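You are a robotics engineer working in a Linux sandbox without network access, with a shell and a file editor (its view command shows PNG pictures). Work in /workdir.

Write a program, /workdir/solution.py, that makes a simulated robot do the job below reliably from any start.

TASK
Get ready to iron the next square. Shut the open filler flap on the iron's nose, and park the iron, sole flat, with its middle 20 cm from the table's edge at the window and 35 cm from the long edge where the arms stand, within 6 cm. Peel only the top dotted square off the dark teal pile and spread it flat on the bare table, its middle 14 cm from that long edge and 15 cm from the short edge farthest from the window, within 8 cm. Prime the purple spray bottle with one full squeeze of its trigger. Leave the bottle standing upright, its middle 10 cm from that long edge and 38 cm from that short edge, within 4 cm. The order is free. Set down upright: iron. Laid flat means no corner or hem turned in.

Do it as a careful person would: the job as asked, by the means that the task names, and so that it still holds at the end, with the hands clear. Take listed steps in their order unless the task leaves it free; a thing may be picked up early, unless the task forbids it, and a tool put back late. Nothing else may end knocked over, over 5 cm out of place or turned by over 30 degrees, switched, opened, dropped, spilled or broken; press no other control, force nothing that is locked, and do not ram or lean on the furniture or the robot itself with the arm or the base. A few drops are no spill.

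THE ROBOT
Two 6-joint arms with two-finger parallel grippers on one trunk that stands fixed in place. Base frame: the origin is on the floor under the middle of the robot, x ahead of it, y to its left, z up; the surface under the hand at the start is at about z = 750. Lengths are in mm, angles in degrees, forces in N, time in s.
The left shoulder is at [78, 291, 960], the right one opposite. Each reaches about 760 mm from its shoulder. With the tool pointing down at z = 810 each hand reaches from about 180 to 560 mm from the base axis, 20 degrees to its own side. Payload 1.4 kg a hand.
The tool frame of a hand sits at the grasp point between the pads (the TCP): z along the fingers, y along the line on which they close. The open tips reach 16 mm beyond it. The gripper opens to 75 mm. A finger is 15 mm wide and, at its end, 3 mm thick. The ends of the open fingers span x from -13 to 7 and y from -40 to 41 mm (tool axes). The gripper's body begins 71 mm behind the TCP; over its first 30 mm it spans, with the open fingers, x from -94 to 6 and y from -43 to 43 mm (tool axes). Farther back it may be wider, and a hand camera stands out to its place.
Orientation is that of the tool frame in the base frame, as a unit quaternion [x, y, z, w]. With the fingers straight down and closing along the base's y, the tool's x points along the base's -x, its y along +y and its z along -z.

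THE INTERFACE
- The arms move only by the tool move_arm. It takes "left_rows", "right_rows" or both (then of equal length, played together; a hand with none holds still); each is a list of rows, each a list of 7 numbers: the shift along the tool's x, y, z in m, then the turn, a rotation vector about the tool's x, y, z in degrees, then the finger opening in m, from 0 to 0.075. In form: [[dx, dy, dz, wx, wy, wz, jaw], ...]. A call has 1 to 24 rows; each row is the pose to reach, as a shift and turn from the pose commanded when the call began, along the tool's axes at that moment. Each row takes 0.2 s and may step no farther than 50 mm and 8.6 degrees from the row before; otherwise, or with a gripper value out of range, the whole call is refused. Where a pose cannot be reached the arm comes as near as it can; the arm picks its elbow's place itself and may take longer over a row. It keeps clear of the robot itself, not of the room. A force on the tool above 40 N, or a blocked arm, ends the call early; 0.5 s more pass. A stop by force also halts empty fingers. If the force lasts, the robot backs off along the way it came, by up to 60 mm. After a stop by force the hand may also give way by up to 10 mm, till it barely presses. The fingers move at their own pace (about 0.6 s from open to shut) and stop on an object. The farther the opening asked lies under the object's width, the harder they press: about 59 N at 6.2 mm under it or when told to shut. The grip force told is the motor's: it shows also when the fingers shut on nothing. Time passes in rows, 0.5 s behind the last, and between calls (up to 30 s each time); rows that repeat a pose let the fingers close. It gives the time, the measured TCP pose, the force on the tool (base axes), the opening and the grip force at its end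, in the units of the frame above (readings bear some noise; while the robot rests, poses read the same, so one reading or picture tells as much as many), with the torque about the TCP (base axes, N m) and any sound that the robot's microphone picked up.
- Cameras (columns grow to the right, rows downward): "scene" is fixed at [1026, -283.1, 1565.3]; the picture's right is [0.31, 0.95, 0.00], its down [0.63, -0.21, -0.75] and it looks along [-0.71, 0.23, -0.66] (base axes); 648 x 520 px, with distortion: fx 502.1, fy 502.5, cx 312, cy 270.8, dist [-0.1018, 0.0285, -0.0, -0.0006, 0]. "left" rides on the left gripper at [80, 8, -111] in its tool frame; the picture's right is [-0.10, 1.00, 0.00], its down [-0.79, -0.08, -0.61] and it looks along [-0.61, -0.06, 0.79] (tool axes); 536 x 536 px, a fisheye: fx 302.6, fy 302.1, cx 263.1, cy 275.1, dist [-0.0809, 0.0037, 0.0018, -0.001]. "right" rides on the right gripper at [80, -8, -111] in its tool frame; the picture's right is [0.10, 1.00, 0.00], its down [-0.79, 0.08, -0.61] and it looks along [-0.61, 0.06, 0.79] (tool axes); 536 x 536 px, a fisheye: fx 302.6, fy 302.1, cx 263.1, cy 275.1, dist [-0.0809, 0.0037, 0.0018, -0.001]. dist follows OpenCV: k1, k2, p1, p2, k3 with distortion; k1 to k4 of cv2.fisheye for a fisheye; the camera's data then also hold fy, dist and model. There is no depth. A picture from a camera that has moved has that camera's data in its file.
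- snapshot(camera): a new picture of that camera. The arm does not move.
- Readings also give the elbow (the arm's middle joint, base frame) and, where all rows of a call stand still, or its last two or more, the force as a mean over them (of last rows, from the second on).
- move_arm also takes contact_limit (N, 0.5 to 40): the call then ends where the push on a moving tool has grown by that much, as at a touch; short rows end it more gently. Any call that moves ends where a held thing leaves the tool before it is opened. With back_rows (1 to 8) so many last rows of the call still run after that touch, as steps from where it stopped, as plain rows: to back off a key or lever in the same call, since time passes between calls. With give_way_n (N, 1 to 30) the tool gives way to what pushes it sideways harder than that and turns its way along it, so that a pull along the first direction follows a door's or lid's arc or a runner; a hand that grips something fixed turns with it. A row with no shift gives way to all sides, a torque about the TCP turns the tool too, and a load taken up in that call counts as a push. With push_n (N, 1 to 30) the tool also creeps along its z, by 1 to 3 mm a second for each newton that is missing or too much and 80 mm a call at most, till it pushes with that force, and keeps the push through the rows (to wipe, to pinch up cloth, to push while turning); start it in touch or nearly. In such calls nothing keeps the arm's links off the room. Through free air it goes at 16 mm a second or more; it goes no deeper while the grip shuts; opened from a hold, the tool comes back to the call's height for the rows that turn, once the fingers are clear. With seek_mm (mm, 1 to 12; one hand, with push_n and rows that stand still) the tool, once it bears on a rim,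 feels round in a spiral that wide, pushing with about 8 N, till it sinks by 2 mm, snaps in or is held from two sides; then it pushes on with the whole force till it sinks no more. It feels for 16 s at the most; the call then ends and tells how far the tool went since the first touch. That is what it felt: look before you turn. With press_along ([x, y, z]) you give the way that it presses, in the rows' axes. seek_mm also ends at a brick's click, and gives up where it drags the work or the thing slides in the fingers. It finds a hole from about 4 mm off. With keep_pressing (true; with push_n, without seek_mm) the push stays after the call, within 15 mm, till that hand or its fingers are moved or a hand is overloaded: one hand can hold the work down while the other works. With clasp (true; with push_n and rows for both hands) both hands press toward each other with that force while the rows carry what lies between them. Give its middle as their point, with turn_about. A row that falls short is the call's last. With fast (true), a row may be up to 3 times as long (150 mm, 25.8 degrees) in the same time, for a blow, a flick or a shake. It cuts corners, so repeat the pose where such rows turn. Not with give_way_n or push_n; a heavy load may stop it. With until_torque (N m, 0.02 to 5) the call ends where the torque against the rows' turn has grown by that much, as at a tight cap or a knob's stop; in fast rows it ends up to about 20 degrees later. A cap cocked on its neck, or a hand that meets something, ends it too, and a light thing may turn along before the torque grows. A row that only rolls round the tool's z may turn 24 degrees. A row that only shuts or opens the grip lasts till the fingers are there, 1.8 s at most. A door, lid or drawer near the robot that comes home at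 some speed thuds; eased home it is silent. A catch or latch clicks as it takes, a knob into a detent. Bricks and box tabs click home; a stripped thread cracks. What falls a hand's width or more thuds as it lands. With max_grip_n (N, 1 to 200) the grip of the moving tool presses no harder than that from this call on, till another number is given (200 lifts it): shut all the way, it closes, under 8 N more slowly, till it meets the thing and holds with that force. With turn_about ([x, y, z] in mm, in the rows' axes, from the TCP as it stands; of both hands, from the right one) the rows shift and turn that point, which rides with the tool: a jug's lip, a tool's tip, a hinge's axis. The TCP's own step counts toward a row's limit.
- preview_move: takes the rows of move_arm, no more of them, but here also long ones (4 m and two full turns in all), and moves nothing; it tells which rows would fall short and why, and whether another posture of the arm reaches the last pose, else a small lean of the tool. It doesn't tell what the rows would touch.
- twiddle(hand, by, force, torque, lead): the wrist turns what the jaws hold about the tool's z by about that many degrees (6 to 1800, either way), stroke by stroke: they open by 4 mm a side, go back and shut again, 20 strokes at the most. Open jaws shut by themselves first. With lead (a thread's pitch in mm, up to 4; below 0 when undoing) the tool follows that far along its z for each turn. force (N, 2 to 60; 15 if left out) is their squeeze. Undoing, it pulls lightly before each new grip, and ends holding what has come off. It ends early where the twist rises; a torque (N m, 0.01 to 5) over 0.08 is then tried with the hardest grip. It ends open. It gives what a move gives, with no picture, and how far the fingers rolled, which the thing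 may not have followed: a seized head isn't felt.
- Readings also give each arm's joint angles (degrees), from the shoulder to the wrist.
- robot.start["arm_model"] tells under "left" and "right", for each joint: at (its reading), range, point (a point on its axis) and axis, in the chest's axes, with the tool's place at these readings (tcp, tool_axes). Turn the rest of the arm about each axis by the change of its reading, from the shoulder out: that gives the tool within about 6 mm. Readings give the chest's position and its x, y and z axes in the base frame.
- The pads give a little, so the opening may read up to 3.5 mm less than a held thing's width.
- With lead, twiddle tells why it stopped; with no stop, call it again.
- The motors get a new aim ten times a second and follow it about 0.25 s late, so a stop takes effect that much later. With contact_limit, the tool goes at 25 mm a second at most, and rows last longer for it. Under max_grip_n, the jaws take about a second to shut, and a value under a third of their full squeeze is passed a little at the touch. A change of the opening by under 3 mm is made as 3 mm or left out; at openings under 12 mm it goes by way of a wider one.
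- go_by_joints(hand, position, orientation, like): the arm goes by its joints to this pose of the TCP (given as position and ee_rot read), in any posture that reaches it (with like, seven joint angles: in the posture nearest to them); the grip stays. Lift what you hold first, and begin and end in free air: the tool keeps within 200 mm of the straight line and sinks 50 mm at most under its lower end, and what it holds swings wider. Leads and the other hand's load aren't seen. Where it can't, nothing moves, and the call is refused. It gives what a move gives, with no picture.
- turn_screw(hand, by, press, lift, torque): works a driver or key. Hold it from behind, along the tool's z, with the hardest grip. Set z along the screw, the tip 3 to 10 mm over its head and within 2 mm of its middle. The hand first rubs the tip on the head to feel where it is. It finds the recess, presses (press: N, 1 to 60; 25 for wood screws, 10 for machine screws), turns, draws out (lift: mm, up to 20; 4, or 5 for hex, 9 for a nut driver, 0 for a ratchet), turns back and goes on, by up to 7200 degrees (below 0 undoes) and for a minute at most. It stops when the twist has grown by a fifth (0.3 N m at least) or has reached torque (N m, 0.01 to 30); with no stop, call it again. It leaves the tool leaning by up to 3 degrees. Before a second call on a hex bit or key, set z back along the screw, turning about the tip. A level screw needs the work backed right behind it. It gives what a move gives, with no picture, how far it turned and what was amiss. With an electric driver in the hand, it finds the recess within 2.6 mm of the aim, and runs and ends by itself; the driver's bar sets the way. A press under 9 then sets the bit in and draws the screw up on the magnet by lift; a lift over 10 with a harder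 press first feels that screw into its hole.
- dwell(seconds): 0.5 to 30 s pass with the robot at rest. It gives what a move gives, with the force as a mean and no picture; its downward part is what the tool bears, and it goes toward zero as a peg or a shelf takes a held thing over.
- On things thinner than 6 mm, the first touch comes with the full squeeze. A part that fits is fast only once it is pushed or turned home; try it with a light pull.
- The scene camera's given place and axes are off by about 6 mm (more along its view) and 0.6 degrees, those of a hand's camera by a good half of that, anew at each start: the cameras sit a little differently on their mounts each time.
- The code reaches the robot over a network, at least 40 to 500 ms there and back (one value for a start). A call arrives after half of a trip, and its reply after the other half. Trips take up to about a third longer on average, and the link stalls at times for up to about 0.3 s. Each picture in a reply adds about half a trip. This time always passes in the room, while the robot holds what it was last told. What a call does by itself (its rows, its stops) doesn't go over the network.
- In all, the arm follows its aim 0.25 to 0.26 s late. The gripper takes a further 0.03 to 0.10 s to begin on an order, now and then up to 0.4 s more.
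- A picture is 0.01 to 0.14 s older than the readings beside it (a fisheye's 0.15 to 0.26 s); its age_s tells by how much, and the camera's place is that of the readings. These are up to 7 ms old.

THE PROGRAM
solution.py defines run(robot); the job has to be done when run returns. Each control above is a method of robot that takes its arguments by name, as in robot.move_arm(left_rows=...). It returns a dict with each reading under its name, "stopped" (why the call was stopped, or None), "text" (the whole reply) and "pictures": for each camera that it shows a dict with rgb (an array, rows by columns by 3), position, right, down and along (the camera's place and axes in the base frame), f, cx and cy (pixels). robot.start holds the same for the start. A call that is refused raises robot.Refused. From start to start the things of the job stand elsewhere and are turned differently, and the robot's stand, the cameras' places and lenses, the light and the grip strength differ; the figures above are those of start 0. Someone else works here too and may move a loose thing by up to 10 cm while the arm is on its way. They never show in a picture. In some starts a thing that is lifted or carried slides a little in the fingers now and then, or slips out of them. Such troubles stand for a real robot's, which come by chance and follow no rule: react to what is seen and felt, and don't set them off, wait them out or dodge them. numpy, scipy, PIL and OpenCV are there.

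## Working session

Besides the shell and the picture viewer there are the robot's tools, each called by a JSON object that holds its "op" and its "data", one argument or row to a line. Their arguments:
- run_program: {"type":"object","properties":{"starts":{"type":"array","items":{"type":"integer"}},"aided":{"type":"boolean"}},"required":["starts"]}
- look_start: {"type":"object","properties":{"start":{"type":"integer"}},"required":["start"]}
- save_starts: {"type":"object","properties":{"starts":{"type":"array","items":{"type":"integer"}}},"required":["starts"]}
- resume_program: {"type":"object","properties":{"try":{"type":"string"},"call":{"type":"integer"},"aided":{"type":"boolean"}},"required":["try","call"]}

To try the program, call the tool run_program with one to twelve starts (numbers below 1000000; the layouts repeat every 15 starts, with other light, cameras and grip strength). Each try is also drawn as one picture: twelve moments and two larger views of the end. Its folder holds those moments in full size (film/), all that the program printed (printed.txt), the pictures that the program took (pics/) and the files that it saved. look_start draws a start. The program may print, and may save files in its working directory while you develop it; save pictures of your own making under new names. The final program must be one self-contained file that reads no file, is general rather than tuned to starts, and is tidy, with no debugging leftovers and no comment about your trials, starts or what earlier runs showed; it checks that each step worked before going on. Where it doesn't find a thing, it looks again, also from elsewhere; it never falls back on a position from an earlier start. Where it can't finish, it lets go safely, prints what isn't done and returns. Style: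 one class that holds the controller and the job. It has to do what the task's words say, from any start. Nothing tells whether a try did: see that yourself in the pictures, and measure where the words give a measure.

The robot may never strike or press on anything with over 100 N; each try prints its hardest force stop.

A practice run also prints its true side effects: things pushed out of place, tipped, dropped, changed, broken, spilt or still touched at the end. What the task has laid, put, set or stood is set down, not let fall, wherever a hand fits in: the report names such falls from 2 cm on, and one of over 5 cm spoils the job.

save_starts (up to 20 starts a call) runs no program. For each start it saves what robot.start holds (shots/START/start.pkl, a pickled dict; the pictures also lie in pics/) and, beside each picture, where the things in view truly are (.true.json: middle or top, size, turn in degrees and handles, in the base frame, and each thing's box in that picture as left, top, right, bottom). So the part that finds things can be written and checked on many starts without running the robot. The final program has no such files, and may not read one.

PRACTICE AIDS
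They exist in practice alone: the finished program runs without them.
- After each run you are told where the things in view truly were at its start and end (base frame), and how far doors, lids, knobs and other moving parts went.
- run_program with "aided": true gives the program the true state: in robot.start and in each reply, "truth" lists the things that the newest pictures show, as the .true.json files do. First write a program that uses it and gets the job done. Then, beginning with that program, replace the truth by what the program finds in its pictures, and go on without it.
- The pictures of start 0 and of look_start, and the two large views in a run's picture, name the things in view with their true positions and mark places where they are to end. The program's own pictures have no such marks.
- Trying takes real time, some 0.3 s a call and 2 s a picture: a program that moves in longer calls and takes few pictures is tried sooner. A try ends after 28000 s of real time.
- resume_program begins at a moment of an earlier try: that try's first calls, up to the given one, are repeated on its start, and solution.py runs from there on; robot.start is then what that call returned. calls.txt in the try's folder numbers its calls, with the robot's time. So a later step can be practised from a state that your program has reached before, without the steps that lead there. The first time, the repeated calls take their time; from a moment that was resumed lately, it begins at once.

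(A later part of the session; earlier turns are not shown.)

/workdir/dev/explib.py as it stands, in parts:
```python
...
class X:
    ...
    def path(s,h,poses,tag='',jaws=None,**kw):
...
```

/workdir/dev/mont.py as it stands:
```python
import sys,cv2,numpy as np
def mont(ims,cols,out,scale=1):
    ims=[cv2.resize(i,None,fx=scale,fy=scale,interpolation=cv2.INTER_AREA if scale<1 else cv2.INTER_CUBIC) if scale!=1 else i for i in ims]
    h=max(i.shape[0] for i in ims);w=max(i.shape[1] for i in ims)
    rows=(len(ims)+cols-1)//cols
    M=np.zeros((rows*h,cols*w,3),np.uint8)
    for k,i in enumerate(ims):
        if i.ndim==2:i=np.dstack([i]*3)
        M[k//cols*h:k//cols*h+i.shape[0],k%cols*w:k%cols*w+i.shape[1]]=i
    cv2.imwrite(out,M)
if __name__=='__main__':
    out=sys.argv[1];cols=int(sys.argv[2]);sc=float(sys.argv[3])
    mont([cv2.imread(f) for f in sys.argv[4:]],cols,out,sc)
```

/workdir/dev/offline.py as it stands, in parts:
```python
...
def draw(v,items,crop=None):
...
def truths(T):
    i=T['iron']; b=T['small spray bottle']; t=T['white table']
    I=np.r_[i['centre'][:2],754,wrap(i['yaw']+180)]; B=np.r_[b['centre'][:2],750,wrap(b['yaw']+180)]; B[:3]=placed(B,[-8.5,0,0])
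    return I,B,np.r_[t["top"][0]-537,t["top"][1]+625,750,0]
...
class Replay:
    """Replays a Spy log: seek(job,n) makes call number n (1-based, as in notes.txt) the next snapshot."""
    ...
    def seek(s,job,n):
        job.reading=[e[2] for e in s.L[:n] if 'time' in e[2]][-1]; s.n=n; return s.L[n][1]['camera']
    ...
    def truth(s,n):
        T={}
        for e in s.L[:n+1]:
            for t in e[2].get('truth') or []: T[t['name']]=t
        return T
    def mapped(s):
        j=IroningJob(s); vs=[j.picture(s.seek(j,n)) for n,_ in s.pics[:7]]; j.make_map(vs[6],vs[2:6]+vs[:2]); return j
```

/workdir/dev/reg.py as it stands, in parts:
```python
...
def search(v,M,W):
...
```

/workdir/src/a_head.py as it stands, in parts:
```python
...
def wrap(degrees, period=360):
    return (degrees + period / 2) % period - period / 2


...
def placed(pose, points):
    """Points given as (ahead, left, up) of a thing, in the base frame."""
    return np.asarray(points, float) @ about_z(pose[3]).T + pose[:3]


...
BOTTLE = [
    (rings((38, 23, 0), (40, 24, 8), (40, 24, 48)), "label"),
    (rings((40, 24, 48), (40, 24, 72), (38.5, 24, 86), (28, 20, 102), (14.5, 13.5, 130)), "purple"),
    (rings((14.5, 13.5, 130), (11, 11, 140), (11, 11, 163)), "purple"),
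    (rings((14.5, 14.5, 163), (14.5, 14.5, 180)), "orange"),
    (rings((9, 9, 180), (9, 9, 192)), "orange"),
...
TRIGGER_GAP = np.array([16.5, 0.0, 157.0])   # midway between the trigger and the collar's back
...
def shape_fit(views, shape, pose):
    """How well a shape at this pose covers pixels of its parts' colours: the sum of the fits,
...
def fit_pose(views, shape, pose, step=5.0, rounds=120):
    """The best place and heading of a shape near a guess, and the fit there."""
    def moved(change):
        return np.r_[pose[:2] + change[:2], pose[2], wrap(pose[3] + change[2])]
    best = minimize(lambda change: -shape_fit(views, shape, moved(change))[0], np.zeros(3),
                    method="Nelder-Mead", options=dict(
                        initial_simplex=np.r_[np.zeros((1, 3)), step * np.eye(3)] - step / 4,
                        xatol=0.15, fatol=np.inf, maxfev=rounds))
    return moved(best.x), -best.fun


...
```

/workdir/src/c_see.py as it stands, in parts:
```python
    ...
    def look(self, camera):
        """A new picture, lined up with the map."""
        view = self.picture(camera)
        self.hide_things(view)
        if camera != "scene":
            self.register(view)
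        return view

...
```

```bash
cd /workdir && cat dev/offline.py dev/t19.py; grep -h -B1 "heard: click" runs/0{06,07,09,10}_*/notes.txt | grep -E "w (3|4|5|6)[0-9]\.[0-9] (4|5|6)[0-9]" | sed 's/stops so.*//' | cut -c1-125; ls runs/010_start22/pics | head -50 | tr '\n' ' '
```

```text
import sys,pickle,time; sys.path.insert(0,'/workdir/dev')
from mont import mont
exec(''.join(open(f'/workdir/src/{f}').read() for f in sorted(__import__('os').listdir('/workdir/src')) if f.endswith('.py')))
np.set_printoptions(precision=1,suppress=True,linewidth=200)
class Fake:
    class Refused(Exception): pass
    def __init__(s,run):
        s.L=pickle.load(open(f'/workdir/runs/{run}/log.pkl','rb')); s.start=s.L[0][1]; s.T={}
        for e in s.L:
            for t in e[1].get('truth',[]): s.T.setdefault(t['name'],t)
    def at(s,job,tag,cam=None,nth=0):
        cur={}
        for e in s.L:
            if 'time' in e[1]: cur=e[1]
            if (e[0]==tag or e[0]=='snap '+tag) and e[1]['pictures']:
                if nth: nth-=1; continue
                job.reading=cur; s.cur=e[1]; return cam or list(e[1]['pictures'])[0]
    def snapshot(s,camera): return s.cur
def draw(v,items,crop=None):
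    im=np.clip(v.rgb/ v.rgb.reshape(-1,3).mean(0)*110,0,255).astype(np.uint8)[...,::-1].copy(); im=cv2.resize(im,None,fx=2,fy=2); allp=[]
    for shape,pose in items:
        if pose is None: continue
        for pts,k in shape:
            uv=(project(v,placed(pose,pts))+.25)*2; allp.append(uv); cv2.polylines(im,[cv2.convexHull(np.round(np.clip(uv,-3000,3000)*16).astype(np.int32))],True,(0,255,0),1,cv2.LINE_AA,4)
    if crop:
        P=np.concatenate(allp); c=np.clip((P.min(0)+P.max(0))/2-crop/2,0,np.array(im.shape[1::-1])-crop).astype(int); im=im[c[1]:c[1]+crop,c[0]:c[0]+crop]
    return im
def truths(T):
    i=T['iron']; b=T['small spray bottle']; t=T['white table']
    I=np.r_[i['centre'][:2],754,wrap(i['yaw']+180)]; B=np.r_[b['centre'][:2],750,wrap(b['yaw']+180)]; B[:3]=placed(B,[-8.5,0,0])
    return I,B,np.r_[t["top"][0]-537,t["top"][1]+625,750,0]
def diff(a,b):
    if a is None: return None
    return np.r_[about_z(b[3]).T[:2]@(a-b)[:3],wrap(a[3]-b[3])]
class Replay:
    """Replays a Spy log: seek(job,n) makes call number n (1-based, as in notes.txt) the next snapshot."""
    class Refused(Exception): pass
    def __init__(s,run):
        s.L=pickle.load(open(f'/workdir/runs/{run}/log.pkl','rb')); s.start=s.L[0][2]; s.n=0; s.T={}
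        for e in s.L:
            for t in e[2].get('truth') or []: s.T.setdefault(t['name'],t)
        s.pics=[(n,e[1]['camera']) for n,e in enumerate(s.L) if e[0]=='snapshot']
    def seek(s,job,n):
        job.reading=[e[2] for e in s.L[:n] if 'time' in e[2]][-1]; s.n=n; return s.L[n][1]['camera']
    def snapshot(s,camera): return s.L[s.n][2]
    def truth(s,n):
        T={}
        for e in s.L[:n+1]:
            for t in e[2].get('truth') or []: T[t['name']]=t
        return T
    def mapped(s):
        j=IroningJob(s); vs=[j.picture(s.seek(j,n)) for n,_ in s.pics[:7]]; j.make_map(vs[6],vs[2:6]+vs[:2]); return j
# regression: redo every find_* of the logged runs; errors vs truth, minus the map's offset at the table corner
from offline import *
import glob,os,re
from multiprocessing import Pool
def one(run):
    r=Replay(run); j=r.mapped(); I,B,Tb=truths(r.T); o=[f"{run} table{(j.table-Tb)[[0,1,3]]} map i{diff(j.iron,I)} b{diff(j.bottle,B)}"]; pics=[]; t0=time.time(); nf=0
    notes=open(f'runs/{run}/notes.txt').read(); notes=notes[notes.index('<< survey'):]; res={'iron':[],'bottle':[],'square':[]}
    for l in notes.split('\n'):
        m=re.match(r'#(\d+) pic',l)
        if m: pics.append(int(m.group(1)))
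        elif l.startswith('#'): pics=[]
        elif l.startswith('<< shut_flap True'): j.flap_shut=True
        elif l.startswith('<< find_') and pics:
            thing=l.split()[1][5:]
            if len(res[thing])>=(6 if thing=='iron' else 4): continue
            vs=[j.look(r.seek(j,n)) for n in pics[-2:]]; T=r.truth(pics[-1]); I,B,_=truths(T); p=getattr(j,'find_'+thing)(vs); nf+=1
            if p is None: res[thing].append('None'); continue
            setattr(j,thing,p)
            if thing=='square': res[thing].append(f"{(p[:2]-T['top dotted square']['centre'][:2]).round().astype(int)}{[round(c.sum()*9/1000) for c in j.cloths]}{'ok' if j.square_spread() else ''}")
            else:
                t=I if thing=='iron' else B; res[thing].append(str(np.r_[p[:2]-t[:2],wrap(p[3]-t[3])].round().astype(int)))
    return re.sub(r' +',' ','\n   '.join(o+[k[0]+' '+' '.join(v) for k,v in res.items()]))+f' ({(time.time()-t0)/max(nf,1):.1f}s)'
if __name__=='__main__':
    with Pool(2) as p:
        for l in p.imap(one,[os.path.basename(x) for a in sys.argv[1:] for x in sorted(glob.glob('runs/'+a))]): print(l,flush=True)
#88 t127 r n2 [281.8 232.9 914.6  81.5  74.6] miss [ 2. -0. -2. -1. -0.] F [-2. -2.  1.] w 52.0 57 heard: click
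#87 t150 r n2 [336.7 237.5 916.8  83.1  74.6] miss [ 2.  0. -0. -0. -0.] F [-2. -4. -0.] w 52.2 54 heard: click
#86 t119 r n2 [278.1 177.2 915.3  81.9  74.7] miss [ 2. -0. -2. -0. -0.] F [-2. -4.  1.] w 51.9 50 heard: click
#70 t119 r n2 [266.1 175.5 903.1  85.7  84.4] miss [-2. -1. -2.  0. -1.] F [ 0. -2.  0.] w 51.8 58  heard: click
#72 t114 r n2 [338.8 271.1 903.9  80.2  84.6] miss [ 5. -3.  5. -1.  0.] F [-2. -4.  1.] w 51.7 54  heard: click
#76 t130 r n2 [286.6 229.5 904.8  79.4  84.3] miss [ 3. -3.  3. -1.  0.] F [-1. -4.  0.] w 51.6 57  heard: click
#74 t144 r n2 [332.1 237.7 903.9  83.2  84.6] miss [ 3. -2. -3. -1. -1.] F [-1. -4.  1.] w 51.9 53  heard: click
#73 t117 r n2 [275.8 179.5 903.6  82.6  84.5] miss [ 0. -5. -3. -1. -1.] F [-2. -2.  0.] w 51.5 50  heard: click
#72 t111 r n2 [289.5 280.2 903.9  83.2  84.4] miss [ 3. -2. -2. -1. -1.] F [-1. -2.  1.] w 51.3 52  heard: click
#79 t120 r n2 [299.3 227.6 905.3  81.7  84.8] miss [ 1. -0.  8. -0.  1.] F [-1. -3.  0.] w 51.8 60  heard: click
#74 t125 r n2 [293.5 217.1 903.6  81.7  84.5] miss [-1. -3. -6. -0. -1.] F [-2. -3.  0.] w 51.2 56  heard: click
#75 t106 r n2 [287.9 281.  906.2  84.2  84.8] miss [ 6. -0. 10. -1.  0.] F [-0. -2.  1.] w 51.8 60  heard: click
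#101 t171 r n2 [290.3 221.5 903.6  81.9  84.6] miss [ 3. -5.  1. -2. -1.] F [-2. -2.  0.] w 51.8 53  heard: click
#114 t171 r n2 [281.4 226.  907.3  79.6  84.6] miss [ 4. -2.  7. -0.  0.] F [-0. -3.  3.] w 51.8 50  heard: click
#82 t121 r n2 [273.1 231.7 906.8  80.3  84.7] miss [ 0. -1.  9. -1.  1.] F [ 1. -1.  1.] w 51.6 60  heard: click
#76 t131 r n2 [246.7 226.9 903.5  82.4  84.4] miss [ 2. -2. -5. -1. -1.] F [-0. -1.  0.] w 51.5 58  heard: click
#79 t127 r n2 [284.9 222.4 904.9  81.1  84.6] miss [ 2. -1.  7. -0.  1.] F [-2. -3.  1.] w 51.8 52  heard: click
#76 t121 r n2 [267.3 175.3 907.2  81.7  84.8] miss [-0. -2.  3.  1.  0.] F [-1. -2.  1.] w 52.3 59  heard: click
#76 t120 r n2 [337.4 275.9 905.   83.9  84.4] miss [ 7. -5.  2. -0. -1.] F [-1. -4.  2.] w 51.4 55  heard: click
#84 t145 r n2 [279.9 227.  905.3  79.5  84.6] miss [ 7. -2. -3. -0. -0.] F [-2. -4.  1.] w 51.5 50  heard: click
#72 t106 r n2 [340.7 227.4 905.3  81.   84.7] miss [ 4. -3.  3. -0.  0.] F [-2. -4.  1.] w 51.5 54  heard: click
#77 t112 r n2 [284.3 180.6 906.   79.4  84.5] miss [ 4. -2.  3. -0.  0.] F [-1. -2.  1.] w 51.8 50  heard: click
#120 t171 r n2 [241.2 223.3 900.7  81.2  84.3] miss [13.  2.  7.  3. -2.] F [1. 2. 0.] w 33.6 56  heard: click 
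#136 t194 r n2 [229.3 231.8 901.3  77.4  84.6] miss [16.  3. 11.  3. -1.] F [0. 2. 0.] w 43.9 57  heard: click 
#75 t103 r n2 [291.7 284.2 905.1  81.2  84.3] miss [ 6. -5.  3.  0. -1.] F [-1. -4.  2.] w 51.3 52  heard: click
#89 t126 r n2 [289.4 221.6 904.5  81.   84.6] miss [ 5. -4. -1. -1. -0.] F [ 0. -2. -1.] w 51.7 54  heard: click
000_left.json 000_left.png 000_right.json 000_right.png 000_scene.json 000_scene.png 001_left.json 001_left.png 002_right.json 002_right.png 005_left.json 005_left.png 008_left.json 008_left.png 011_right.json 011_right.png 014_right.json 014_right.png 015_scene.json 015_scene.png 019_left.json 019_left.png 020_scene.json 020_scene.png 037_left.json 037_left.png 038_scene.json 038_scene.png 040_left.json 040_left.png 041_scene.json 041_scene.png 043_right.json 043_right.png 044_scene.json 044_scene.png 047_right.json 047_right.png 048_scene.json 048_scene.png 068_right.json 068_right.png 069_scene.json 069_scene.png 095_right.json 095_right.png 096_scene.json 096_scene.png 100_right.json 100_right.png 
```

```bash
cd /workdir && cat > dev/t20.py <<'E'
# first-pass error of the final approaches: absolute vs keeping the last compensation
import re,glob,numpy as np
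np.set_printoptions(precision=1,suppress=True,linewidth=200)
res={}
for d in sorted(glob.glob('runs/009_*')+glob.glob('runs/010_*')):
    if d.endswith('010_start22'): continue
    step=None; prev=None; rows=[]
    for l in open(d+'/notes.txt'):
        if l.startswith('>> '): step=l.split()[1]
        m=re.match(r'#(\d+) t\d+ (\w) n(\d+) \[(.*?)\] miss \[(.*?)\] F .*? w ([\d.]+) (\d+)',l)
        if m: rows.append((step,int(m[3]),np.array(m[4].split(),float),np.array(m[5].split(),float),float(m[6]),int(m[7])))
    for k,r in enumerate(rows):
        if r[4]<60 and r[5]>40 and rows[k-1][4]>70:   # a grip: go back to the long approach move
            i=k-1
            while rows[i][1]<5: i-=1
            res.setdefault(r[0],[]).append((rows[i][3],rows[i][3]-rows[i-1][3],k-i))
for s,v in res.items():
    a=np.array([x[0] for x in v]); b=np.array([x[1] for x in v])
    print(s,len(v),'abs mean',a.mean(0),'sd',a.std(0),'max',abs(a).max(0)); print('     rel mean',b.mean(0),'sd',b.std(0),'max',abs(b).max(0),'passes',[x[2] for x in v])
E
python3 dev/t20.py
```

```text
place_bottle 15 abs mean [ 0.4 -0.6  0.6 -0.1 -0.1] sd [1.6 1.1 1.7 0.2 0.2] max [4. 2. 4. 1. 1.]
     rel mean [0.3 0.2 1.3 0.2 0.3] sd [1.3 1.2 2.3 0.4 0.6] max [3. 2. 6. 1. 1.] passes [4, 1, 1, 1, 2, 2, 1, 4, 1, 2, 3, 2, 1, 2, 2]
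park_iron 17 abs mean [2.5 0.6 6.2 0.  0.5] sd [1.2 1.3 2.8 0.  0.5] max [ 4.  3. 12.  0.  1.]
     rel mean [ 1.1 -0.4  3.7 -0.1  0.3] sd [1.6 0.8 1.6 0.5 0.6] max [4. 2. 7. 1. 1.] passes [2, 2, 4, 2, 4, 4, 2, 2, 2, 2, 2, 4, 2, 2, 2, 2, 2]
prime_bottle 15 abs mean [ 1.8 -2.3  5.6  0.1  0.4] sd [1.4 1.2 3.3 0.6 0.5] max [ 4.  5. 11.  1.  1.]
     rel mean [ 0.5 -1.   2.1 -0.1  0.1] sd [1.3 1.2 2.8 0.5 0.5] max [3. 3. 7. 1. 1.] passes [2, 4, 2, 4, 2, 3, 4, 2, 2, 2, 2, 2, 2, 2, 3]
```

```bash
cd /workdir && cat > dev/t21.py <<'E'
from offline import *
r=Replay('010_start22'); j=r.mapped(); out=[]
j.iron=np.array([491.6,-456.3,753,0]); j.bottle=np.array([258.6,220.4,750,170.1])
for a,b in ((84,85),(88,89),(92,93)):
    vs=[j.look(r.seek(j,n)) for n in (a,b)]; I,B,_=truths(r.truth(b))
    p1,s1=fit_pose(vs,BOTTLE,B,3); p2,s2=fit_pose(vs,BOTTLE,B+[5,8,0,172],3)
    print(B,p1,[shape_fit([v],BOTTLE,p1) for v in vs],p2,[shape_fit([v],BOTTLE,p2) for v in vs])
    if a==84:
        out+=[draw(vs[0],[(BOTTLE,p1)])[::2,::2],draw(vs[0],[(BOTTLE,p2)])[::2,::2]]
        out2=[cv2.resize(draw(vs[1],[(BOTTLE,p)],268),None,fx=2,fy=2) for p in(p1,p2)]
cv2.imwrite('out/a.png',np.vstack([np.hstack(out),np.hstack(out2)]))
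E
cd dev && python3 t21.py 2>&1 || (cd .. && PYTHONPATH=dev python3 dev/t21.py); ls /workdir/out | head -3
```

```text
[259.4 222.7 750.  171. ] [259.8 228.9 750.  166.7] [(4049.274658203125, np.float64(14273.0)), (1129.3033447265625, np.float64(2985.0))] [262.4 234.  750.  -20.4] [(4989.65625, np.float64(13259.0)), (847.3815307617188, np.float64(2750.0))]
[259.4 222.7 750.  171. ] [256.5 224.5 750.  172.1] [(5237.5263671875, np.float64(15808.0)), (1372.15234375, np.float64(3015.0))] [259.8 233.8 750.  -17.6] [(4934.96484375, np.float64(15419.0)), (782.7918701171875, np.float64(2701.0))]
[259.4 222.7 750.  171. ] [256.8 227.2 750.  166.9] [(4979.71435546875, np.float64(14652.0)), (1158.0615234375, np.float64(2999.0))] [259.3 235.5 750.  -19.9] [(5822.9580078125, np.float64(13475.0)), (665.3812255859375, np.float64(2676.0))]
005_start0_b.pkl
005_start13_b.pkl
005_start1_b.pkl
```

View /workdir/out/a.png

```text
The path /workdir/out/a.png does not exist. Please provide a valid path.
```

```bash
cd /workdir && PYTHONPATH=dev python3 dev/t21.py >/dev/null; ls -la out/a.png
```

```text
Traceback (most recent call last):
  File "/workdir/dev/t21.py", line 1, in <module>
    from offline import *
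  File "/workdir/dev/offline.py", line 2, in <module>
    from mont import mont
  File "/workdir/dev/mont.py", line 1, in <module>
    import sys,cv2,numpy as np
ModuleNotFoundError: No module named 'cv2'
ls: cannot access 'out/a.png': No such file or directory
```

View /workdir/out/a.png

```text
The path /workdir/out/a.png does not exist. Please provide a valid path.
```

```bash
cd /workdir && python3 dev/t21.py >/dev/null; ls -la out/a.png
```

```text
-rw-r--r-- 1 agent agent 1296962 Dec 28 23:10 out/a.png
```

View /workdir/out/a.png

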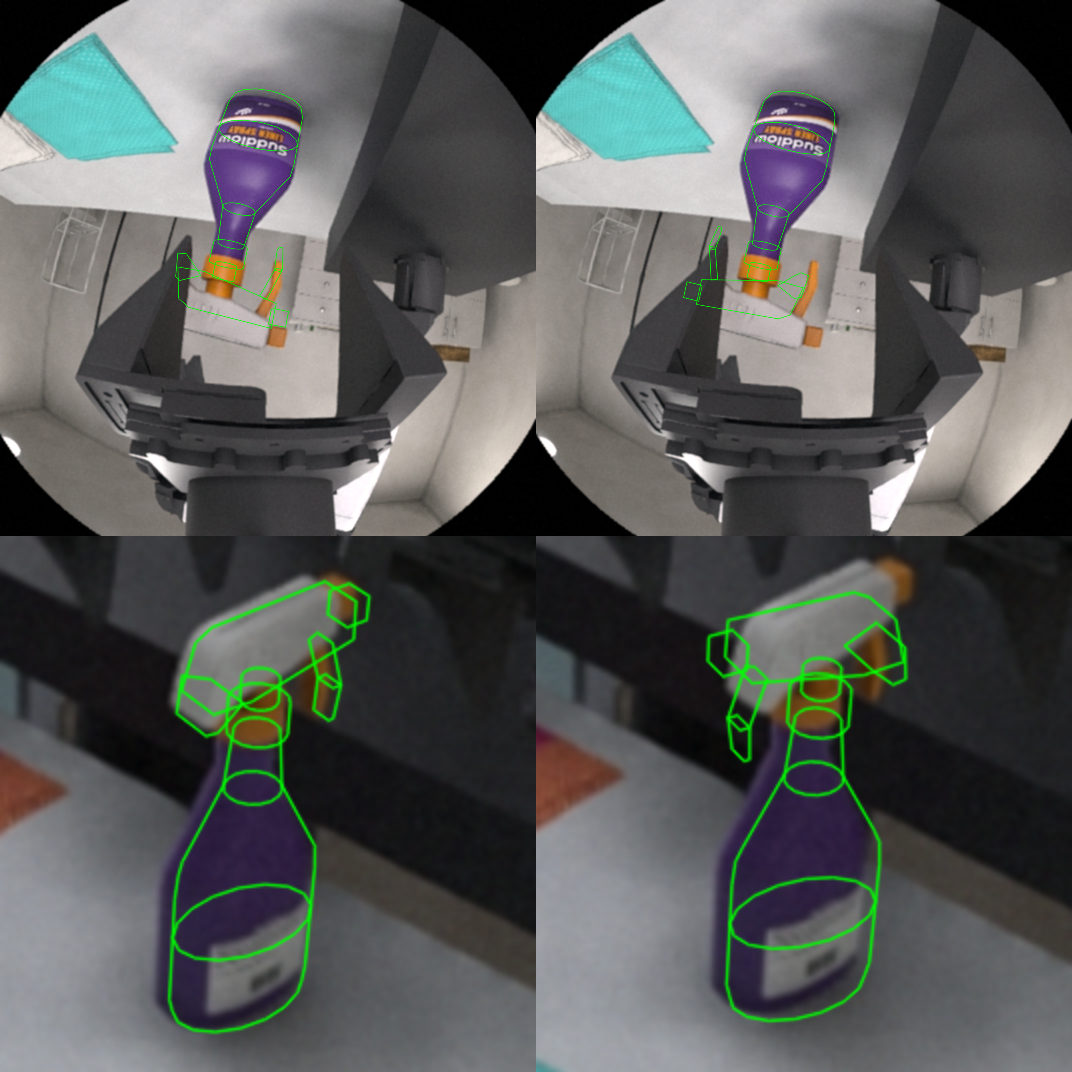

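```bash
cd /workdir && cat > dev/t22.py <<'E'
# squeeze views: joint fit vs hand-only fit with free height
from offline import *
import glob,os,re
from multiprocessing import Pool
def fit4(views,shape,pose,step=5.,rounds=200):
    f=lambda c:-shape_fit(views,shape,pose+c)[0]
    b=minimize(f,np.zeros(4),method='Nelder-Mead',options=dict(initial_simplex=np.r_[np.zeros((1,4)),step*np.eye(4)]-step/5,xatol=.15,fatol=np.inf,maxfev=rounds)); return pose+b.x,-b.fun
def one(run):
    r=Replay(run); j=r.mapped(); notes=open(f'runs/{run}/notes.txt').read(); notes=notes[notes.index('<< survey'):]; pics=[]; o=[]; on=False
    for l in notes.split('\n'):
        m=re.match(r'#(\d+) pic',l)
        if m: pics.append(int(m.group(1)))
        elif l.startswith('#'): pics=[]
        elif l.startswith('>> prime'): on=True
        elif l.startswith('<< prime_bottle True'): break
        elif l.startswith('<< find_') and pics and 'None' not in l:
            thing=l.split()[1][5:]; p=np.array(l[l.index('[')+1:l.index(']')].split(),float); vs=[j.look(r.seek(j,n)) for n in pics[-2:]]; setattr(j,thing,p)
            if on:
                I,B,_=truths(r.truth(pics[-1])); g=np.r_[p[:3],B[3]]
                q,s=fit4(vs[:1],BOTTLE,fit4(vs[:1],BOTTLE,g,8)[0],3); q2,s2=fit4(vs[:1],BOTTLE,fit4(vs[:1],BOTTLE,g+[0,0,0,180],8)[0],3)
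                o.append(f"{run} joint-true {np.r_[(p-B)[:2],wrap(p[3]-B[3])]} gap hand-joint {placed(q,TRIGGER_GAP)-placed(g,TRIGGER_GAP)} h{wrap(q[3]-B[3]):.0f} score {shape_fit(vs[:1],BOTTLE,p)[0]:.0f}->{s:.0f} flip {s2:.0f}")
    return '\n'.join(o)
if __name__=='__main__':
    with Pool(2) as p:
        for l in p.imap(one,[os.path.basename(x) for a in sys.argv[1:] for x in sorted(glob.glob('runs/'+a))]): print(l,flush=True)
E
time python3 dev/t22.py '009_*' '010_*'
```

```text
009_start10 joint-true [-5.8  6.1  0. ] gap hand-joint [-0.7 -2.5  2.7] h0 score 8457->9012 flip 7338
009_start11 joint-true [-9.6 -0.7 -0.4] gap hand-joint [ 0.1 -0.3  2. ] h2 score 7313->7555 flip 7386
009_start12 joint-true [-1.6  7.7  2.8] gap hand-joint [ 0.1 -2.5  2.6] h2 score 6910->7250 flip 5643
009_start14 joint-true [0.6 1.8 0. ] gap hand-joint [ 0.1 -0.4  1.2] h-2 score 8727->8881 flip 7238
009_start2 joint-true [-6.6  2.9 -1.9] gap hand-joint [-0.1 -1.5  2.3] h-3 score 7612->7866 flip 6663
009_start5 joint-true [-17.3   7.7  -0.3] gap hand-joint [-0.1 -1.8  1.4] h-1 score 8483->8594 flip 7351
009_start7 joint-true [-2.   5.3  0.7] gap hand-joint [-0.3 -2.2  1.7] h-1 score 8810->9044 flip 7042
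009_start8 joint-true [-5.9 -1.5  0.5] gap hand-joint [0.  0.5 1.7] h-2 score 9059->9329 flip 7596
010_start15 joint-true [ 7.5  5.7 -1.6] gap hand-joint [-0.1 -1.   2.1] h1 score 7278->7737 flip 6869
010_start16 joint-true [0.7 4.4 2.3] gap hand-joint [-0.4 -1.8  2.4] h0 score 7197->7607 flip 6311
010_start17 joint-true [-7.8  2.9 -1.6] gap hand-joint [-0.1 -3.3  2.5] h-0 score 8384->8822 flip 6686
010_start18 joint-true [-3.7  6.5 -1.6] gap hand-joint [ 0.  -2.3  2.7] h-2 score 8189->8594 flip 7827
010_start19 joint-true [-6.8  4.4 -0.7] gap hand-joint [-0.  -1.2  1.6] h0 score 7896->8144 flip 6330
010_start22 joint-true [  5.6   9.1 172.4] gap hand-joint [-2.6 -9.9 13.6] h-0 score 5486->9403 flip 8939
010_start22 joint-true [ 0.7  3.  -0.9] gap hand-joint [-0.1 -5.4 11.9] h-3 score 5999->9703 flip 7940
010_start22 joint-true [  3.2  10.6 169.2] gap hand-joint [ -3.1 -15.1  11.4] h9 score 6234->9271 flip 8853
010_start22 joint-true [ 0.7  3.4 -5.4] gap hand-joint [-0.8 -4.7 10.9] h-7 score 6284->10101 flip 8130
010_start22 joint-true [  1.8   9.4 168.9] gap hand-joint [-4.5 -9.9 10.5] h-4 score 6872->9851 flip 9332
010_start22 joint-true [-0.5  1.3 -1.5] gap hand-joint [-0.9 -4.   9. ] h-4 score 7530->10524 flip 8162
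010_start22 joint-true [-1.5  2.   0.9] gap hand-joint [-1.1 -4.5  8.9] h-4 score 6668->9548 flip 8158
010_start22 joint-true [-0.3  3.2  5.1] gap hand-joint [-0.7 -6.1  8.5] h-0 score 7106->9879 flip 7510
010_start24 joint-true [ 3.7  9.2 -0.5] gap hand-joint [-0.1 -6.4  4.7] h0 score 6543->7671 flip 5797
010_start29 joint-true [-0.   0.8 -0.4] gap hand-joint [-0.  -1.   0.6] h-1 score 8058->8093 flip 6467
real	1m38.895s
user	3m7.588s
sys	0m4.227s
```

```bash
cd /workdir && for s in 18 29; do echo == $s; awk '/>> pinch/{f=1} /<< smooth_out/{exit} f' runs/010_start$s/notes.txt | grep '^#.* l n' | cut -c1-125; done; echo; grep -h "push_n': 3" runs/010_*/notes.txt runs/009_*/notes.txt | grep -E " n7 " | sed 's/.*F \[/[/; s/{.*//' | tr '\n' ';'; cat > dev/t23.py <<'E'
# last left-hand picture of the square, cropped
from offline import *
ims=[]
for run in sys.argv[1:]:
    r=Replay(run); notes=open(f'runs/{run}/notes.txt').read(); notes=notes[notes.rindex('<< smooth_out'):]
    import re; n=int(re.search(r'#(\d+) pic left',notes)[1]); im=np.asarray(r.L[n][2]['pictures']['left']['rgb'])[60:330,120:390,::-1]
    im=cv2.resize(im,None,fx=1.5,fy=1.5,interpolation=cv2.INTER_CUBIC); cv2.putText(im,run,(5,15),0,.5,(0,0,255),1); ims.append(im)
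while len(ims)%3: ims.append(ims[0]*0)
cv2.imwrite('out/a.png',np.vstack([np.hstack(ims[k:k+3]) for k in range(0,len(ims),3)]))
E
python3 dev/t23.py 010_start18 010_start24 010_start29 010_start19 010_start15 010_start16
```

```text
== 18
#85 t126 l n4 [526.1 269.3 784.5 -19.6   0.4] miss [ 4. -0.  4. -0.  0.] F [ 2. -0.  0.] w 30.2 0  
#86 t127 l n2 [521.9 269.8 778.1 -19.6  -0.1] miss [ 4. -0.  3. -0.  0.] F [ 1. -0.  0.] w 30.2 0  
#87 t129 l n9 [523.6 269.1 767.7 -19.6   0.1] miss [ 6. -1. -8. -0.  1.] F [0. 0. 4.] w 30.2 0 {'push_n': 3} 
#88 t136 l n7 [524.8 270.7 766.9 -19.6  -0.1] miss [ 7.  0. -9. -0.  0.] F [-1.  0.  6.] w 2.1 6 {'push_n': 3} 
#89 t137 l n2 [524.8 269.8 767.  -19.7  -0.1] miss [ 7. -0. -9. -0.  0.] F [ 1. -0.  6.] w 29.6 0  
#90 t138 l n3 [514.4 270.  772.9 -19.5  -1.5] miss [ -8.   0. -29.   0.  -2.] F [ 5.  1. -2.] w 29.9 0  
#91 t139 l n2 [522.1 270.1 802.9 -19.5  -0.2] miss [ 0.  0.  1.  0. -0.] F [ 0. -0. -1.] w 29.9 0  
#92 t142 l n10 [513.  336.1 887.2 -19.2   1.4] miss [ 3. -2. 11.  0.  1.] F [-9. -0. -2.] w 29.9 0  
#93 t143 l n3 [512.1 337.6 880.3 -19.7   0.4] miss [ 5. -3. 15.  0.  2.] F [-2. -2.  1.] w 29.9 0  
#96 t145 l n4 [513.4 267.9 826.4 -19.6   1. ] miss [ 5. -0. 10. -0.  1.] F [2. 1. 2.] w 34.1 0  
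#97 t146 l n2 [509.8 268.6 818.2 -19.5   0.3] miss [ 6. -0. 13. -0.  1.] F [2. 0. 1.] w 34.1 0  
#98 t148 l n3 [514.  267.7 795.2 -19.5   1.3] miss [ 6. -1. 15.  0.  1.] F [0. 0. 1.] w 34.1 0  
#99 t149 l n3 [507.7 268.6 779.1 -19.5   0.2] miss [ 5. -1. 14.  0.  2.] F [-10.   1.   1.] w 34.1 0  
#100 t151 l n9 [507.8 268.4 768.8 -19.5  -0.1] miss [ 5. -1.  4.  0.  1.] F [-5.  1.  5.] w 34.1 0 {'push_n': 3} 
#101 t154 l n7 [509.6 269.2 767.9 -19.5   0. ] miss [7. 0. 3. 0. 1.] F [2. 1. 6.] w 1.8 54 {'push_n': 3} 
#102 t155 l n3 [503.3 268.7 776.9 -19.4  -1.6] miss [ -5.   0. -25.   0.  -2.] F [-1.  1. -2.] w 1.8 54  
#103 t156 l n2 [507.9 268.1 801.5 -19.5  -0.3] miss [-1. -0. -1.  0. -0.] F [-0. -0. -2.] w 1.8 54  
#104 t157 l n3 [491.6 285.8 798.4 -19.4  -0.1] miss [-0. -1.  2.  0. -0.] F [10. -1. -1.] w 1.8 54  
#105 t160 l n12 [354.4 446.1 795.7 -19.4   0.5] miss [ 2. -2.  6.  0.  0.] F [ 6.  3. -3.] w 1.8 54  
#106 t161 l n2 [353.3 446.8 793.2 -19.6   0.7] miss [ 3. -3.  9.  0.  1.] F [-1. -1.  0.] w 1.8 54  
#107 t163 l n6 [322.9 482.3 780.7 -19.2   0.4] miss [ 3. -3.  7.  0.  0.] F [ 3.  2. -2.] w 1.8 54  
#108 t164 l n2 [321.7 486.1 777.5 -19.5   0.9] miss [ 6. -3. 10.  0.  1.] F [0. 0. 0.] w 1.8 54  
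#109 t165 l n2 [319.7 486.5 776.  -19.5   0.4] miss [ 6. -2. 12.  0.  2.] F [-0. -0.  2.] w 1.8 54  
#110 t167 l n5 [302.1 505.7 770.5 -19.7   0.1] miss [ 5. -2. 11.  0.  1.] F [ 0. -1.  2.] w 1.8 54  
#111 t168 l n5 [303.1 505.8 768.1 -19.8   0.2] miss [ 6. -2.  8. -0.  2.] F [-1. -0.  4.] w 1.8 54 {'push_n': 2} 
#112 t170 l n6 [308.7 528.4 768.2 -19.6  -0.2] miss [ 6. 23.  0.  0. -0.] F [-3. -3.  4.] w 49.9 0 {'push_n': 2} 
#113 t172 l n4 [304.8 526.1 802.  -19.7  -0.7] miss [ -4.  -2. -11.  -0.  -1.] F [-0. -0. -2.] w 49.9 0  
#114 t173 l n2 [308.4 528.1 813.7 -19.7  -0.2] miss [-0. -0.  0. -0.  0.] F [-0.  0. -2.] w 49.9 0  
== 29
#100 t142 l n4 [481.3 261.5 786.3 -20.6   0.8] miss [ 6.  2.  6. -0.  1.] F [ 0. -0.  1.] w 30.4 0  
#101 t143 l n2 [474.8 261.3 778.9 -20.1  -0.1] miss [6. 4. 5. 0. 1.] F [3. 0. 1.] w 30.4 0  
#102 t146 l n9 [474.9 260.3 770.4 -20.2  -0. ] miss [ 6.  3. -3.  0.  1.] F [-0.  0.  5.] w 30.4 0 {'push_n': 3} 
#103 t152 l n7 [475.1 261.3 769.9 -20.2  -0. ] miss [ 6.  4. -4.  0.  1.] F [-3.  1.  7.] w 2.7 15 {'push_n': 3} 
#104 t154 l n2 [475.4 262.4 769.9 -20.3  -0.2] miss [ 6.  5. -4.  0.  1.] F [-4.  1.  6.] w 29.6 0  
#105 t155 l n3 [465.3 261.3 774.8 -20.3  -2.4] miss [-10.   2. -27.   0.  -2.] F [-0.  1. -3.] w 29.6 0  
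#106 t156 l n2 [479.3 257.4 805.6 -20.5   1. ] miss [ 4. -2.  4.  0.  1.] F [ 1.  0. -2.] w 29.6 0  
#107 t158 l n10 [465.7 321.7 889.5 -20.4   2. ] miss [ 2. -6. 13.  0.  2.] F [-6. -0. -1.] w 29.6 0  
#108 t159 l n3 [463.7 327.4 876.2 -20.7   0.2] miss [ 3. -7. 14. -0.  2.] F [-4. -2. -1.] w 29.6 0  
#111 t161 l n4 [467.5 252.5 829.8 -20.6   2.3] miss [ 7. -3. 14. -0.  2.] F [ 5. -1.  0.] w 33.8 0  
#112 t162 l n2 [460.6 253.9 816.7 -20.5   0.3] miss [ 8. -5. 14. -0.  3.] F [0. 1. 1.] w 33.8 0  
#113 t163 l n3 [467.9 251.9 795.9 -20.5   2.3] miss [ 8. -4. 16. -0.  2.] F [-2.  1.  1.] w 33.8 0  
#114 t165 l n3 [461.  254.7 779.7 -20.5   0.3] miss [ 8. -5. 16.  0.  3.] F [-2. -0.  2.] w 33.8 0  
#115 t167 l n9 [461.3 255.1 770.2 -20.5   0.4] miss [ 9. -5.  6.  0.  3.] F [ 3. -1.  4.] w 33.8 0 {'push_n': 3} 
#116 t170 l n7 [462.1 256.9 769.7 -20.6   0.3] miss [10. -3.  6. -0.  3.] F [-1.  1.  7.] w 1.5 54 {'push_n': 3} 
#117 t171 l n3 [451.5 256.5 776.5 -20.5  -1.9] miss [ -9.   1. -25.   0.  -2.] F [ 3. -1. -2.] w 1.5 54  
#118 t172 l n2 [461.4 255.5 804.3 -20.5   0. ] miss [ 1. -0.  2.  0.  0.] F [ 8. -0. -3.] w 1.5 54  
#119 t173 l n3 [446.3 272.  800.5 -20.4   0.1] miss [ 2. -3.  4.  0.  0.] F [ 5. -1. -1.] w 1.5 54  
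#120 t174 l n2 [443.7 274.5 796.7 -20.4   0.2] miss [ 1. -4.  5.  0.  0.] F [ 4. -1. -2.] w 1.5 54  
#121 t177 l n12 [313.4 430.  797.1 -20.4   0. ] miss [ 1. -5.  7.  0.  0.] F [ 4. -0. -1.] w 1.5 54  
#122 t178 l n2 [314.9 436.2 795.2 -20.4   0.8] miss [ 4. -3. 12.  0.  1.] F [1. 0. 2.] w 1.5 54  
#123 t179 l n2 [312.1 435.  790.4 -20.8   0.6] miss [ 4. -2. 13. -0.  1.] F [ 0. -1.  2.] w 1.5 54  
#124 t181 l n5 [281.8 468.9 782.2 -20.3   0.4] miss [ 2. -4.  8.  0.  0.] F [ 2.  0. -0.] w 1.5 54  
#125 t182 l n2 [281.5 472.8 778.2 -20.7   0.6] miss [ 3. -4. 12.  0.  1.] F [-0. -2.  2.] w 1.5 54  
#126 t183 l n2 [282.3 473.4 774.4 -20.6   0.3] miss [ 5. -4. 13. -0.  1.] F [2. 0. 1.] w 1.5 54  
#127 t184 l n5 [266.2 493.  770.  -20.5   0.3] miss [ 5. -4. 12.  0.  1.] F [ 1. -0.  1.] w 1.5 54  
#128 t186 l n5 [266.5 493.1 767.3 -20.5   0.3] miss [ 5. -4. 10.  0.  1.] F [-0. -2.  4.] w 1.5 54 {'push_n': 2} 
#129 t188 l n6 [270.9 515.2 767.5 -20.4  -0.5] miss [ 4. 22.  0.  0. -1.] F [-2. -3.  5.] w 50.2 0 {'push_n': 2} 
#130 t189 l n4 [268.8 514.5 801.4 -20.3  -0.7] miss [ -2.  -1. -11.   0.  -0.] F [ 1. -1. -2.] w 50.5 0  
#131 t190 l n2 [270.7 515.6 813.  -20.4  -0.5] miss [-0.  0.  1. -0.  0.] F [ 0. -1. -3.] w 50.5 0  

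[ 1. -0.  6.] w 1.6 59 ;[-7. -0.  7.] w 1.6 55 ;[-3.  1.  6.] w 1.6 50 ;[-1.  0.  6.] w 2.1 6 ;[2. 1. 6.] w 1.8 54 ;[-4.  2.  6.] w 1.7 19 ;[-1.  0.  6.] w 1.7 15 ;[-4.  0.  7.] w 2.1 5 ;[-4. -0.  6.] w 1.5 52 ;[-3.  1.  7.] w 2.7 15 ;[-1.  1.  7.] w 1.5 54 ;[-3.  1.  4.] w 30.2 0 ;[-2.  1.  7.] w 2.0 8 ;[-2. -0.  5.] w 30.4 0 ;[ 1. -0.  7.] w 1.7 56 ;[-2. -0.  4.] w 29.7 0 ;[-4.  0.  7.] w 1.8 14 ;[ 2. -0.  5.] w 29.8 0 ;[-2.  1.  6.] w 1.9 7 ;[-5.  0.  6.] w 30.4 0 ;[-2.  0.  6.] w 1.6 50 ;[-5.  1.  5.] w 30.2 0 ;[-4.  0.  6.] w 1.7 60 ;[-2.  0.  4.] w 30.6 0 ;[2. 0. 7.] w 1.8 58 ;[0. 0. 1.] w 34.6 0 ;[-2.  0.  8.] w 0.0 40 ;[0. 0. 2.] w 25.9 0 ;[-0.  0.  6.] w 0.0 44 ;[-0.  1.  2.] w 40.0 0 ;[-1.  0.  6.] w 0.0 44 ;[-2.  0.  4.] w 32.0 0 ;[-1. -1.  6.] w 0.0 44 ;[0. 1. 2.] w 22.0 0 ;[-2.  1.  7.] w 0.0 45 ;[0. 0. 2.] w 29.9 0 ;[-2. -1.  7.] w 0.0 45 ;[-1.  0.  2.] w 33.8 0 ;[-1. -1.  7.] w 1.4 58 ;[-0.  1.  2.] w 26.6 0 ;[-1. -0.  6.] w 0.0 39 ;[1. 1. 2.] w 40.0 0 ;[-1.  1.  6.] w 0.0 44 ;[ 0. -0.  1.] w 32.0 0 ;[-1. -0.  6.] w 0.0 45 ;[-0.  0.  2.] w 22.0 0 ;[-1. -1.  7.] w 0.0 45 ;[3. 0. 4.] w 30.0 0 ;[-5.  1.  6.] w 1.9 8 ;
```

View /workdir/out/a.png

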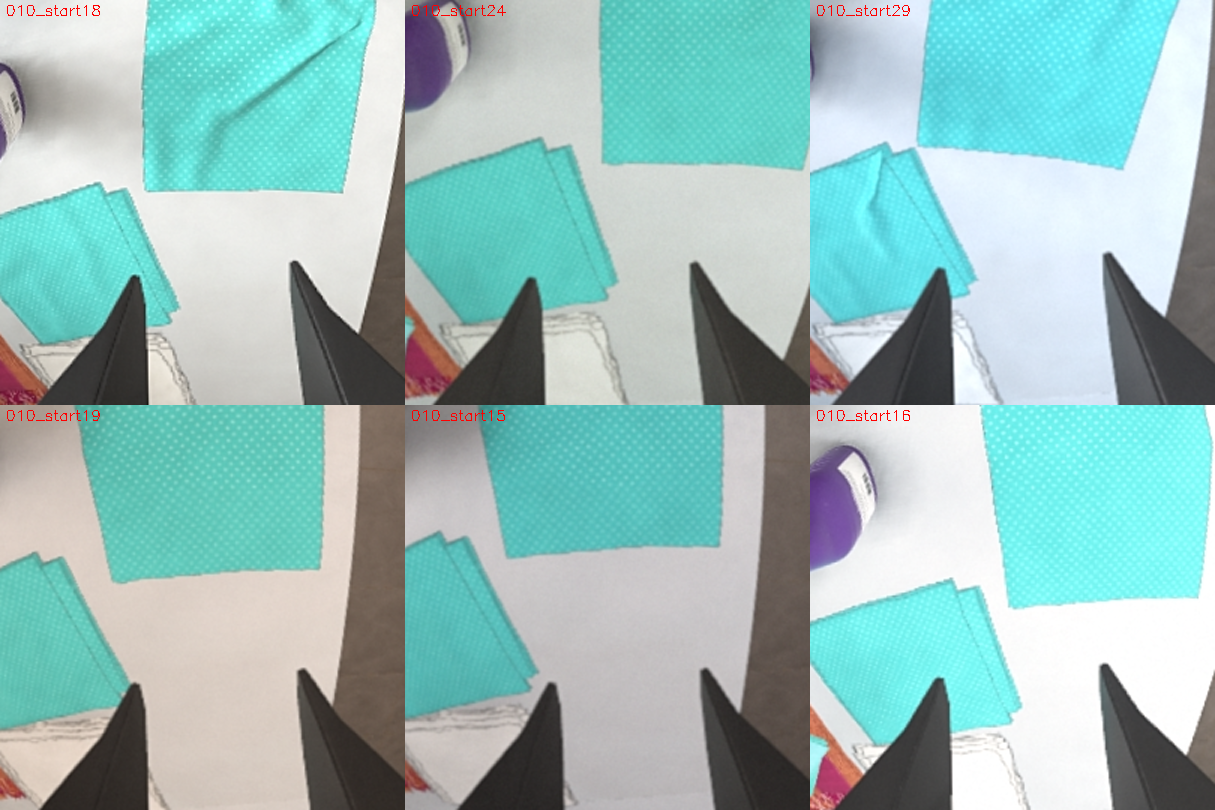

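```bash
cd /workdir && for d in runs/00[789]_* runs/010_*; do awk -v d=$d '/ l n/ && match($0,/ w [0-3]\.[0-9] [0-9]+/){ s=substr($0,RSTART+3,RLENGTH-3); if(!p) printf "%s: ", substr(d,6); if(s!=last || !p) printf "(%s)", s; last=s; p=1; next} / l n/{ if(p) print ""; p=0}' $d/notes.txt; done | grep -v ": (0.0 [0-9]*)$" | cut -c1-110; grep -c . /dev/null; awk '/>> pinch/{f=1} /<< smooth_out/{exit} f' runs/010_start24/notes.txt | grep -E '^#.* (l n|pic left)' | cut -c1-125 | head -12
```

```text
007_start0: (1.9 20)
007_start1: (2.0 14)(2.0 15)(2.0 14)
007_start13: (1.8 18)(1.6 19)(1.6 18)(1.6 19)(1.6 18)(1.8 19)
007_start3: (1.7 0)(0.0 42)(0.0 41)(0.0 42)
007_start4: (0.0 40)(0.0 39)(0.0 40)(0.0 39)(0.0 40)
007_start9: (1.0 52)(0.7 52)
008_start0: (1.6 59)(1.6 60)
008_start1: (2.0 12)(2.0 13)(2.0 12)
008_start13: (1.6 57)(1.6 56)(1.6 57)(1.6 58)
008_start3: (1.7 55)(1.7 54)(1.7 53)(1.7 54)
008_start4: (1.0 2)(0.7 0)
008_start9: (2.4 15)(2.4 16)(2.4 15)(2.4 16)(2.4 15)
009_start10: (2.0 8)(2.0 7)(2.0 6)(2.0 8)(2.0 7)(2.0 8)(2.0 7)
009_start11: (1.7 56)(1.7 55)(1.7 56)
009_start12: (1.8 14)(1.8 15)(1.8 14)
009_start14: (1.9 7)(1.9 8)(1.9 7)(1.9 8)
009_start2: (1.6 50)
009_start5: (1.7 60)
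009_start7: (1.8 58)(1.8 57)(1.8 58)
009_start7: (1.4 58)
009_start8: (1.9 8)
010_start15: (1.6 59)
010_start16: (1.6 55)
010_start17: (1.6 50)
010_start18: (2.1 6)
010_start18: (1.8 54)
010_start19: (1.7 19)(1.7 18)(1.7 19)(1.7 18)(1.7 19)
010_start22: (1.7 15)(1.7 14)(1.7 15)(1.7 14)
010_start24: (2.1 5)
010_start24: (1.5 52)
010_start29: (2.7 15)
010_start29: (1.5 54)
0
#87 t120 l n3 [482.9 317.5 784.4 -20.6   0.7] miss [ 3.  1.  4. -0.  1.] F [0. 0. 2.] w 30.3 0  
#88 t121 l n2 [481.1 317.1 780.4 -20.7   0.4] miss [ 5.  2.  5. -0.  1.] F [-0.  0.  1.] w 30.3 0  
#89 t123 l n9 [481.3 317.2 772.7 -20.7   0.4] miss [ 5.  2. -3. -0.  1.] F [-1.  0.  6.] w 30.3 0 {'push_n': 3} 
#90 t130 l n7 [481.4 318.1 772.2 -20.6   0.3] miss [ 5.  3. -3. -0.  1.] F [-4.  0.  7.] w 2.1 5 {'push_n': 3} 
#91 t131 l n2 [481.5 318.1 772.2 -20.8   0.3] miss [ 5.  3. -3. -0.  1.] F [-2.  0.  6.] w 29.7 0  
#92 t132 l n3 [473.6 316.4 777.6 -20.5  -1.3] miss [ -6.   0. -24.   0.  -1.] F [ 7.  0. -3.] w 30.0 0  
#93 t133 l n2 [477.5 315.5 800.8 -20.6  -0.4] miss [-2. -1. -1. -0. -0.] F [ 0. -0. -2.] w 30.0 0  
#94 t136 l n10 [470.4 381.1 883.  -20.3   0.8] miss [ 3. -4.  7.  0.  1.] F [-4.  0. -0.] w 30.0 0  
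#95 t137 l n3 [468.7 384.5 879.4 -20.2   0.4] miss [ 4. -4. 10.  0.  1.] F [1. 0. 1.] w 30.0 0  
#96 pic left er flap -0.0; iron [537, -392, 811] h-1 tilt0; top [561, 261, 755] z760.0 open1.0; bottle [289, 277, 862] h178 t
#98 t139 l n4 [468.9 311.9 827.1 -20.6   1. ] miss [ 4. -1. 11. -0.  1.] F [0. 1. 2.] w 33.9 0  
#99 t140 l n2 [465.9 311.9 816.8 -20.6   0.3] miss [ 4. -3. 12. -0.  1.] F [1. 0. 2.] w 33.9 0  
```

```bash
cd /workdir && cat > dev/t24.py <<'E'
from offline import *
import glob,os
for d in [x for a in sys.argv[1:] for x in sorted(glob.glob('runs/'+a))]:
    r=Replay(os.path.basename(d)); t=r.truth(len(r.L))['top dotted square']; Tb=truths(r.T)[2]
    print(d[5:],'off',(np.array(t['centre'][:2])-Tb[:2]-[140,-150]).round(),'top',t['top_z'],'open',t['lies_open'],'corner z',[int(c[2]) for c in t[[k for k in t if 'corner' in k][0]]])
print(t)
E
python3 dev/t24.py '008_*' '009_*' '010_*'; python3 - <<'E'
import cv2,glob,numpy as np
ims=[]
for s in (24,19,18):
    f=sorted(glob.glob(f'/workdir/runs/010_start{s}/film/*'))
    f=sorted(glob.glob(f'/workdir/runs/010_start{s}/pics/*scene.png'))[-1]
    im=cv2.imread(f)[90:220,270:430]; ims.append(cv2.resize(im,None,fx=3,fy=3,interpolation=cv2.INTER_CUBIC))
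cv2.imwrite('/workdir/out/a.png',np.hstack(ims))
E
```

```text
008_start0 off [ 1. 43.] top 761.0 open 1.0 corner z [750, 761, 751, 750]
008_start1 off [-6. 22.] top 756.0 open 1.0 corner z [750, 756, 751, 750]
008_start13 off [-9. 39.] top 757.0 open 1.0 corner z [750, 754, 751, 750]
008_start3 off [-13.  56.] top 758.0 open 1.0 corner z [750, 734, 751, 750]
008_start4 off [ 216. -218.] top 761.0 open 1.0 corner z [755, 753, 753, 755]
008_start9 off [-13.  49.] top 761.0 open 1.0 corner z [752, 759, 752, 751]
009_start10 off [21.  9.] top 760.0 open 1.0 corner z [750, 754, 751, 750]
009_start11 off [19. -1.] top 759.0 open 1.0 corner z [750, 750, 751, 750]
009_start12 off [22.  2.] top 760.0 open 1.0 corner z [750, 750, 758, 751]
009_start14 off [17. -5.] top 761.0 open 1.0 corner z [750, 751, 751, 750]
009_start2 off [17.  3.] top 760.0 open 1.0 corner z [750, 750, 751, 750]
009_start5 off [23.  2.] top 758.0 open 1.0 corner z [750, 758, 751, 750]
009_start7 off [-20. -24.] top 759.0 open 1.0 corner z [750, 750, 749, 751]
009_start8 off [23.  6.] top 759.0 open 1.0 corner z [750, 754, 751, 750]
010_start15 off [21. 11.] top 762.0 open 1.0 corner z [750, 762, 751, 750]
010_start16 off [15. -2.] top 759.0 open 1.0 corner z [750, 750, 754, 751]
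010_start17 off [17.  3.] top 761.0 open 1.0 corner z [750, 756, 751, 750]
010_start18 off [4. 7.] top 763.0 open 0.96 corner z [750, 750, 751, 750]
010_start19 off [25. 16.] top 763.0 open 1.0 corner z [750, 750, 763, 751]
010_start22 off [25. 10.] top 759.0 open 1.0 corner z [750, 757, 751, 750]
010_start24 off [14.  9.] top 768.0 open 1.0 corner z [750, 768, 751, 750]
010_start29 off [7. 0.] top 760.0 open 1.0 corner z [750, 760, 751, 750]
{'name': 'top dotted square', 'centre': [347.0, 450.0, 751.0], 'corners': [[493.0, 518.0, 750.0], [249.0, 570.0, 760.0], [206.0, 387.0, 751.0], [437.0, 317.0, 750.0]], 'top_z': 760.0, 'own_corners': [[249.0, 570.0, 760.0], [206.0, 387.0, 751.0], [437.0, 317.0, 750.0], [493.0, 518.0, 750.0]], 'lies_open': 1.0}
```

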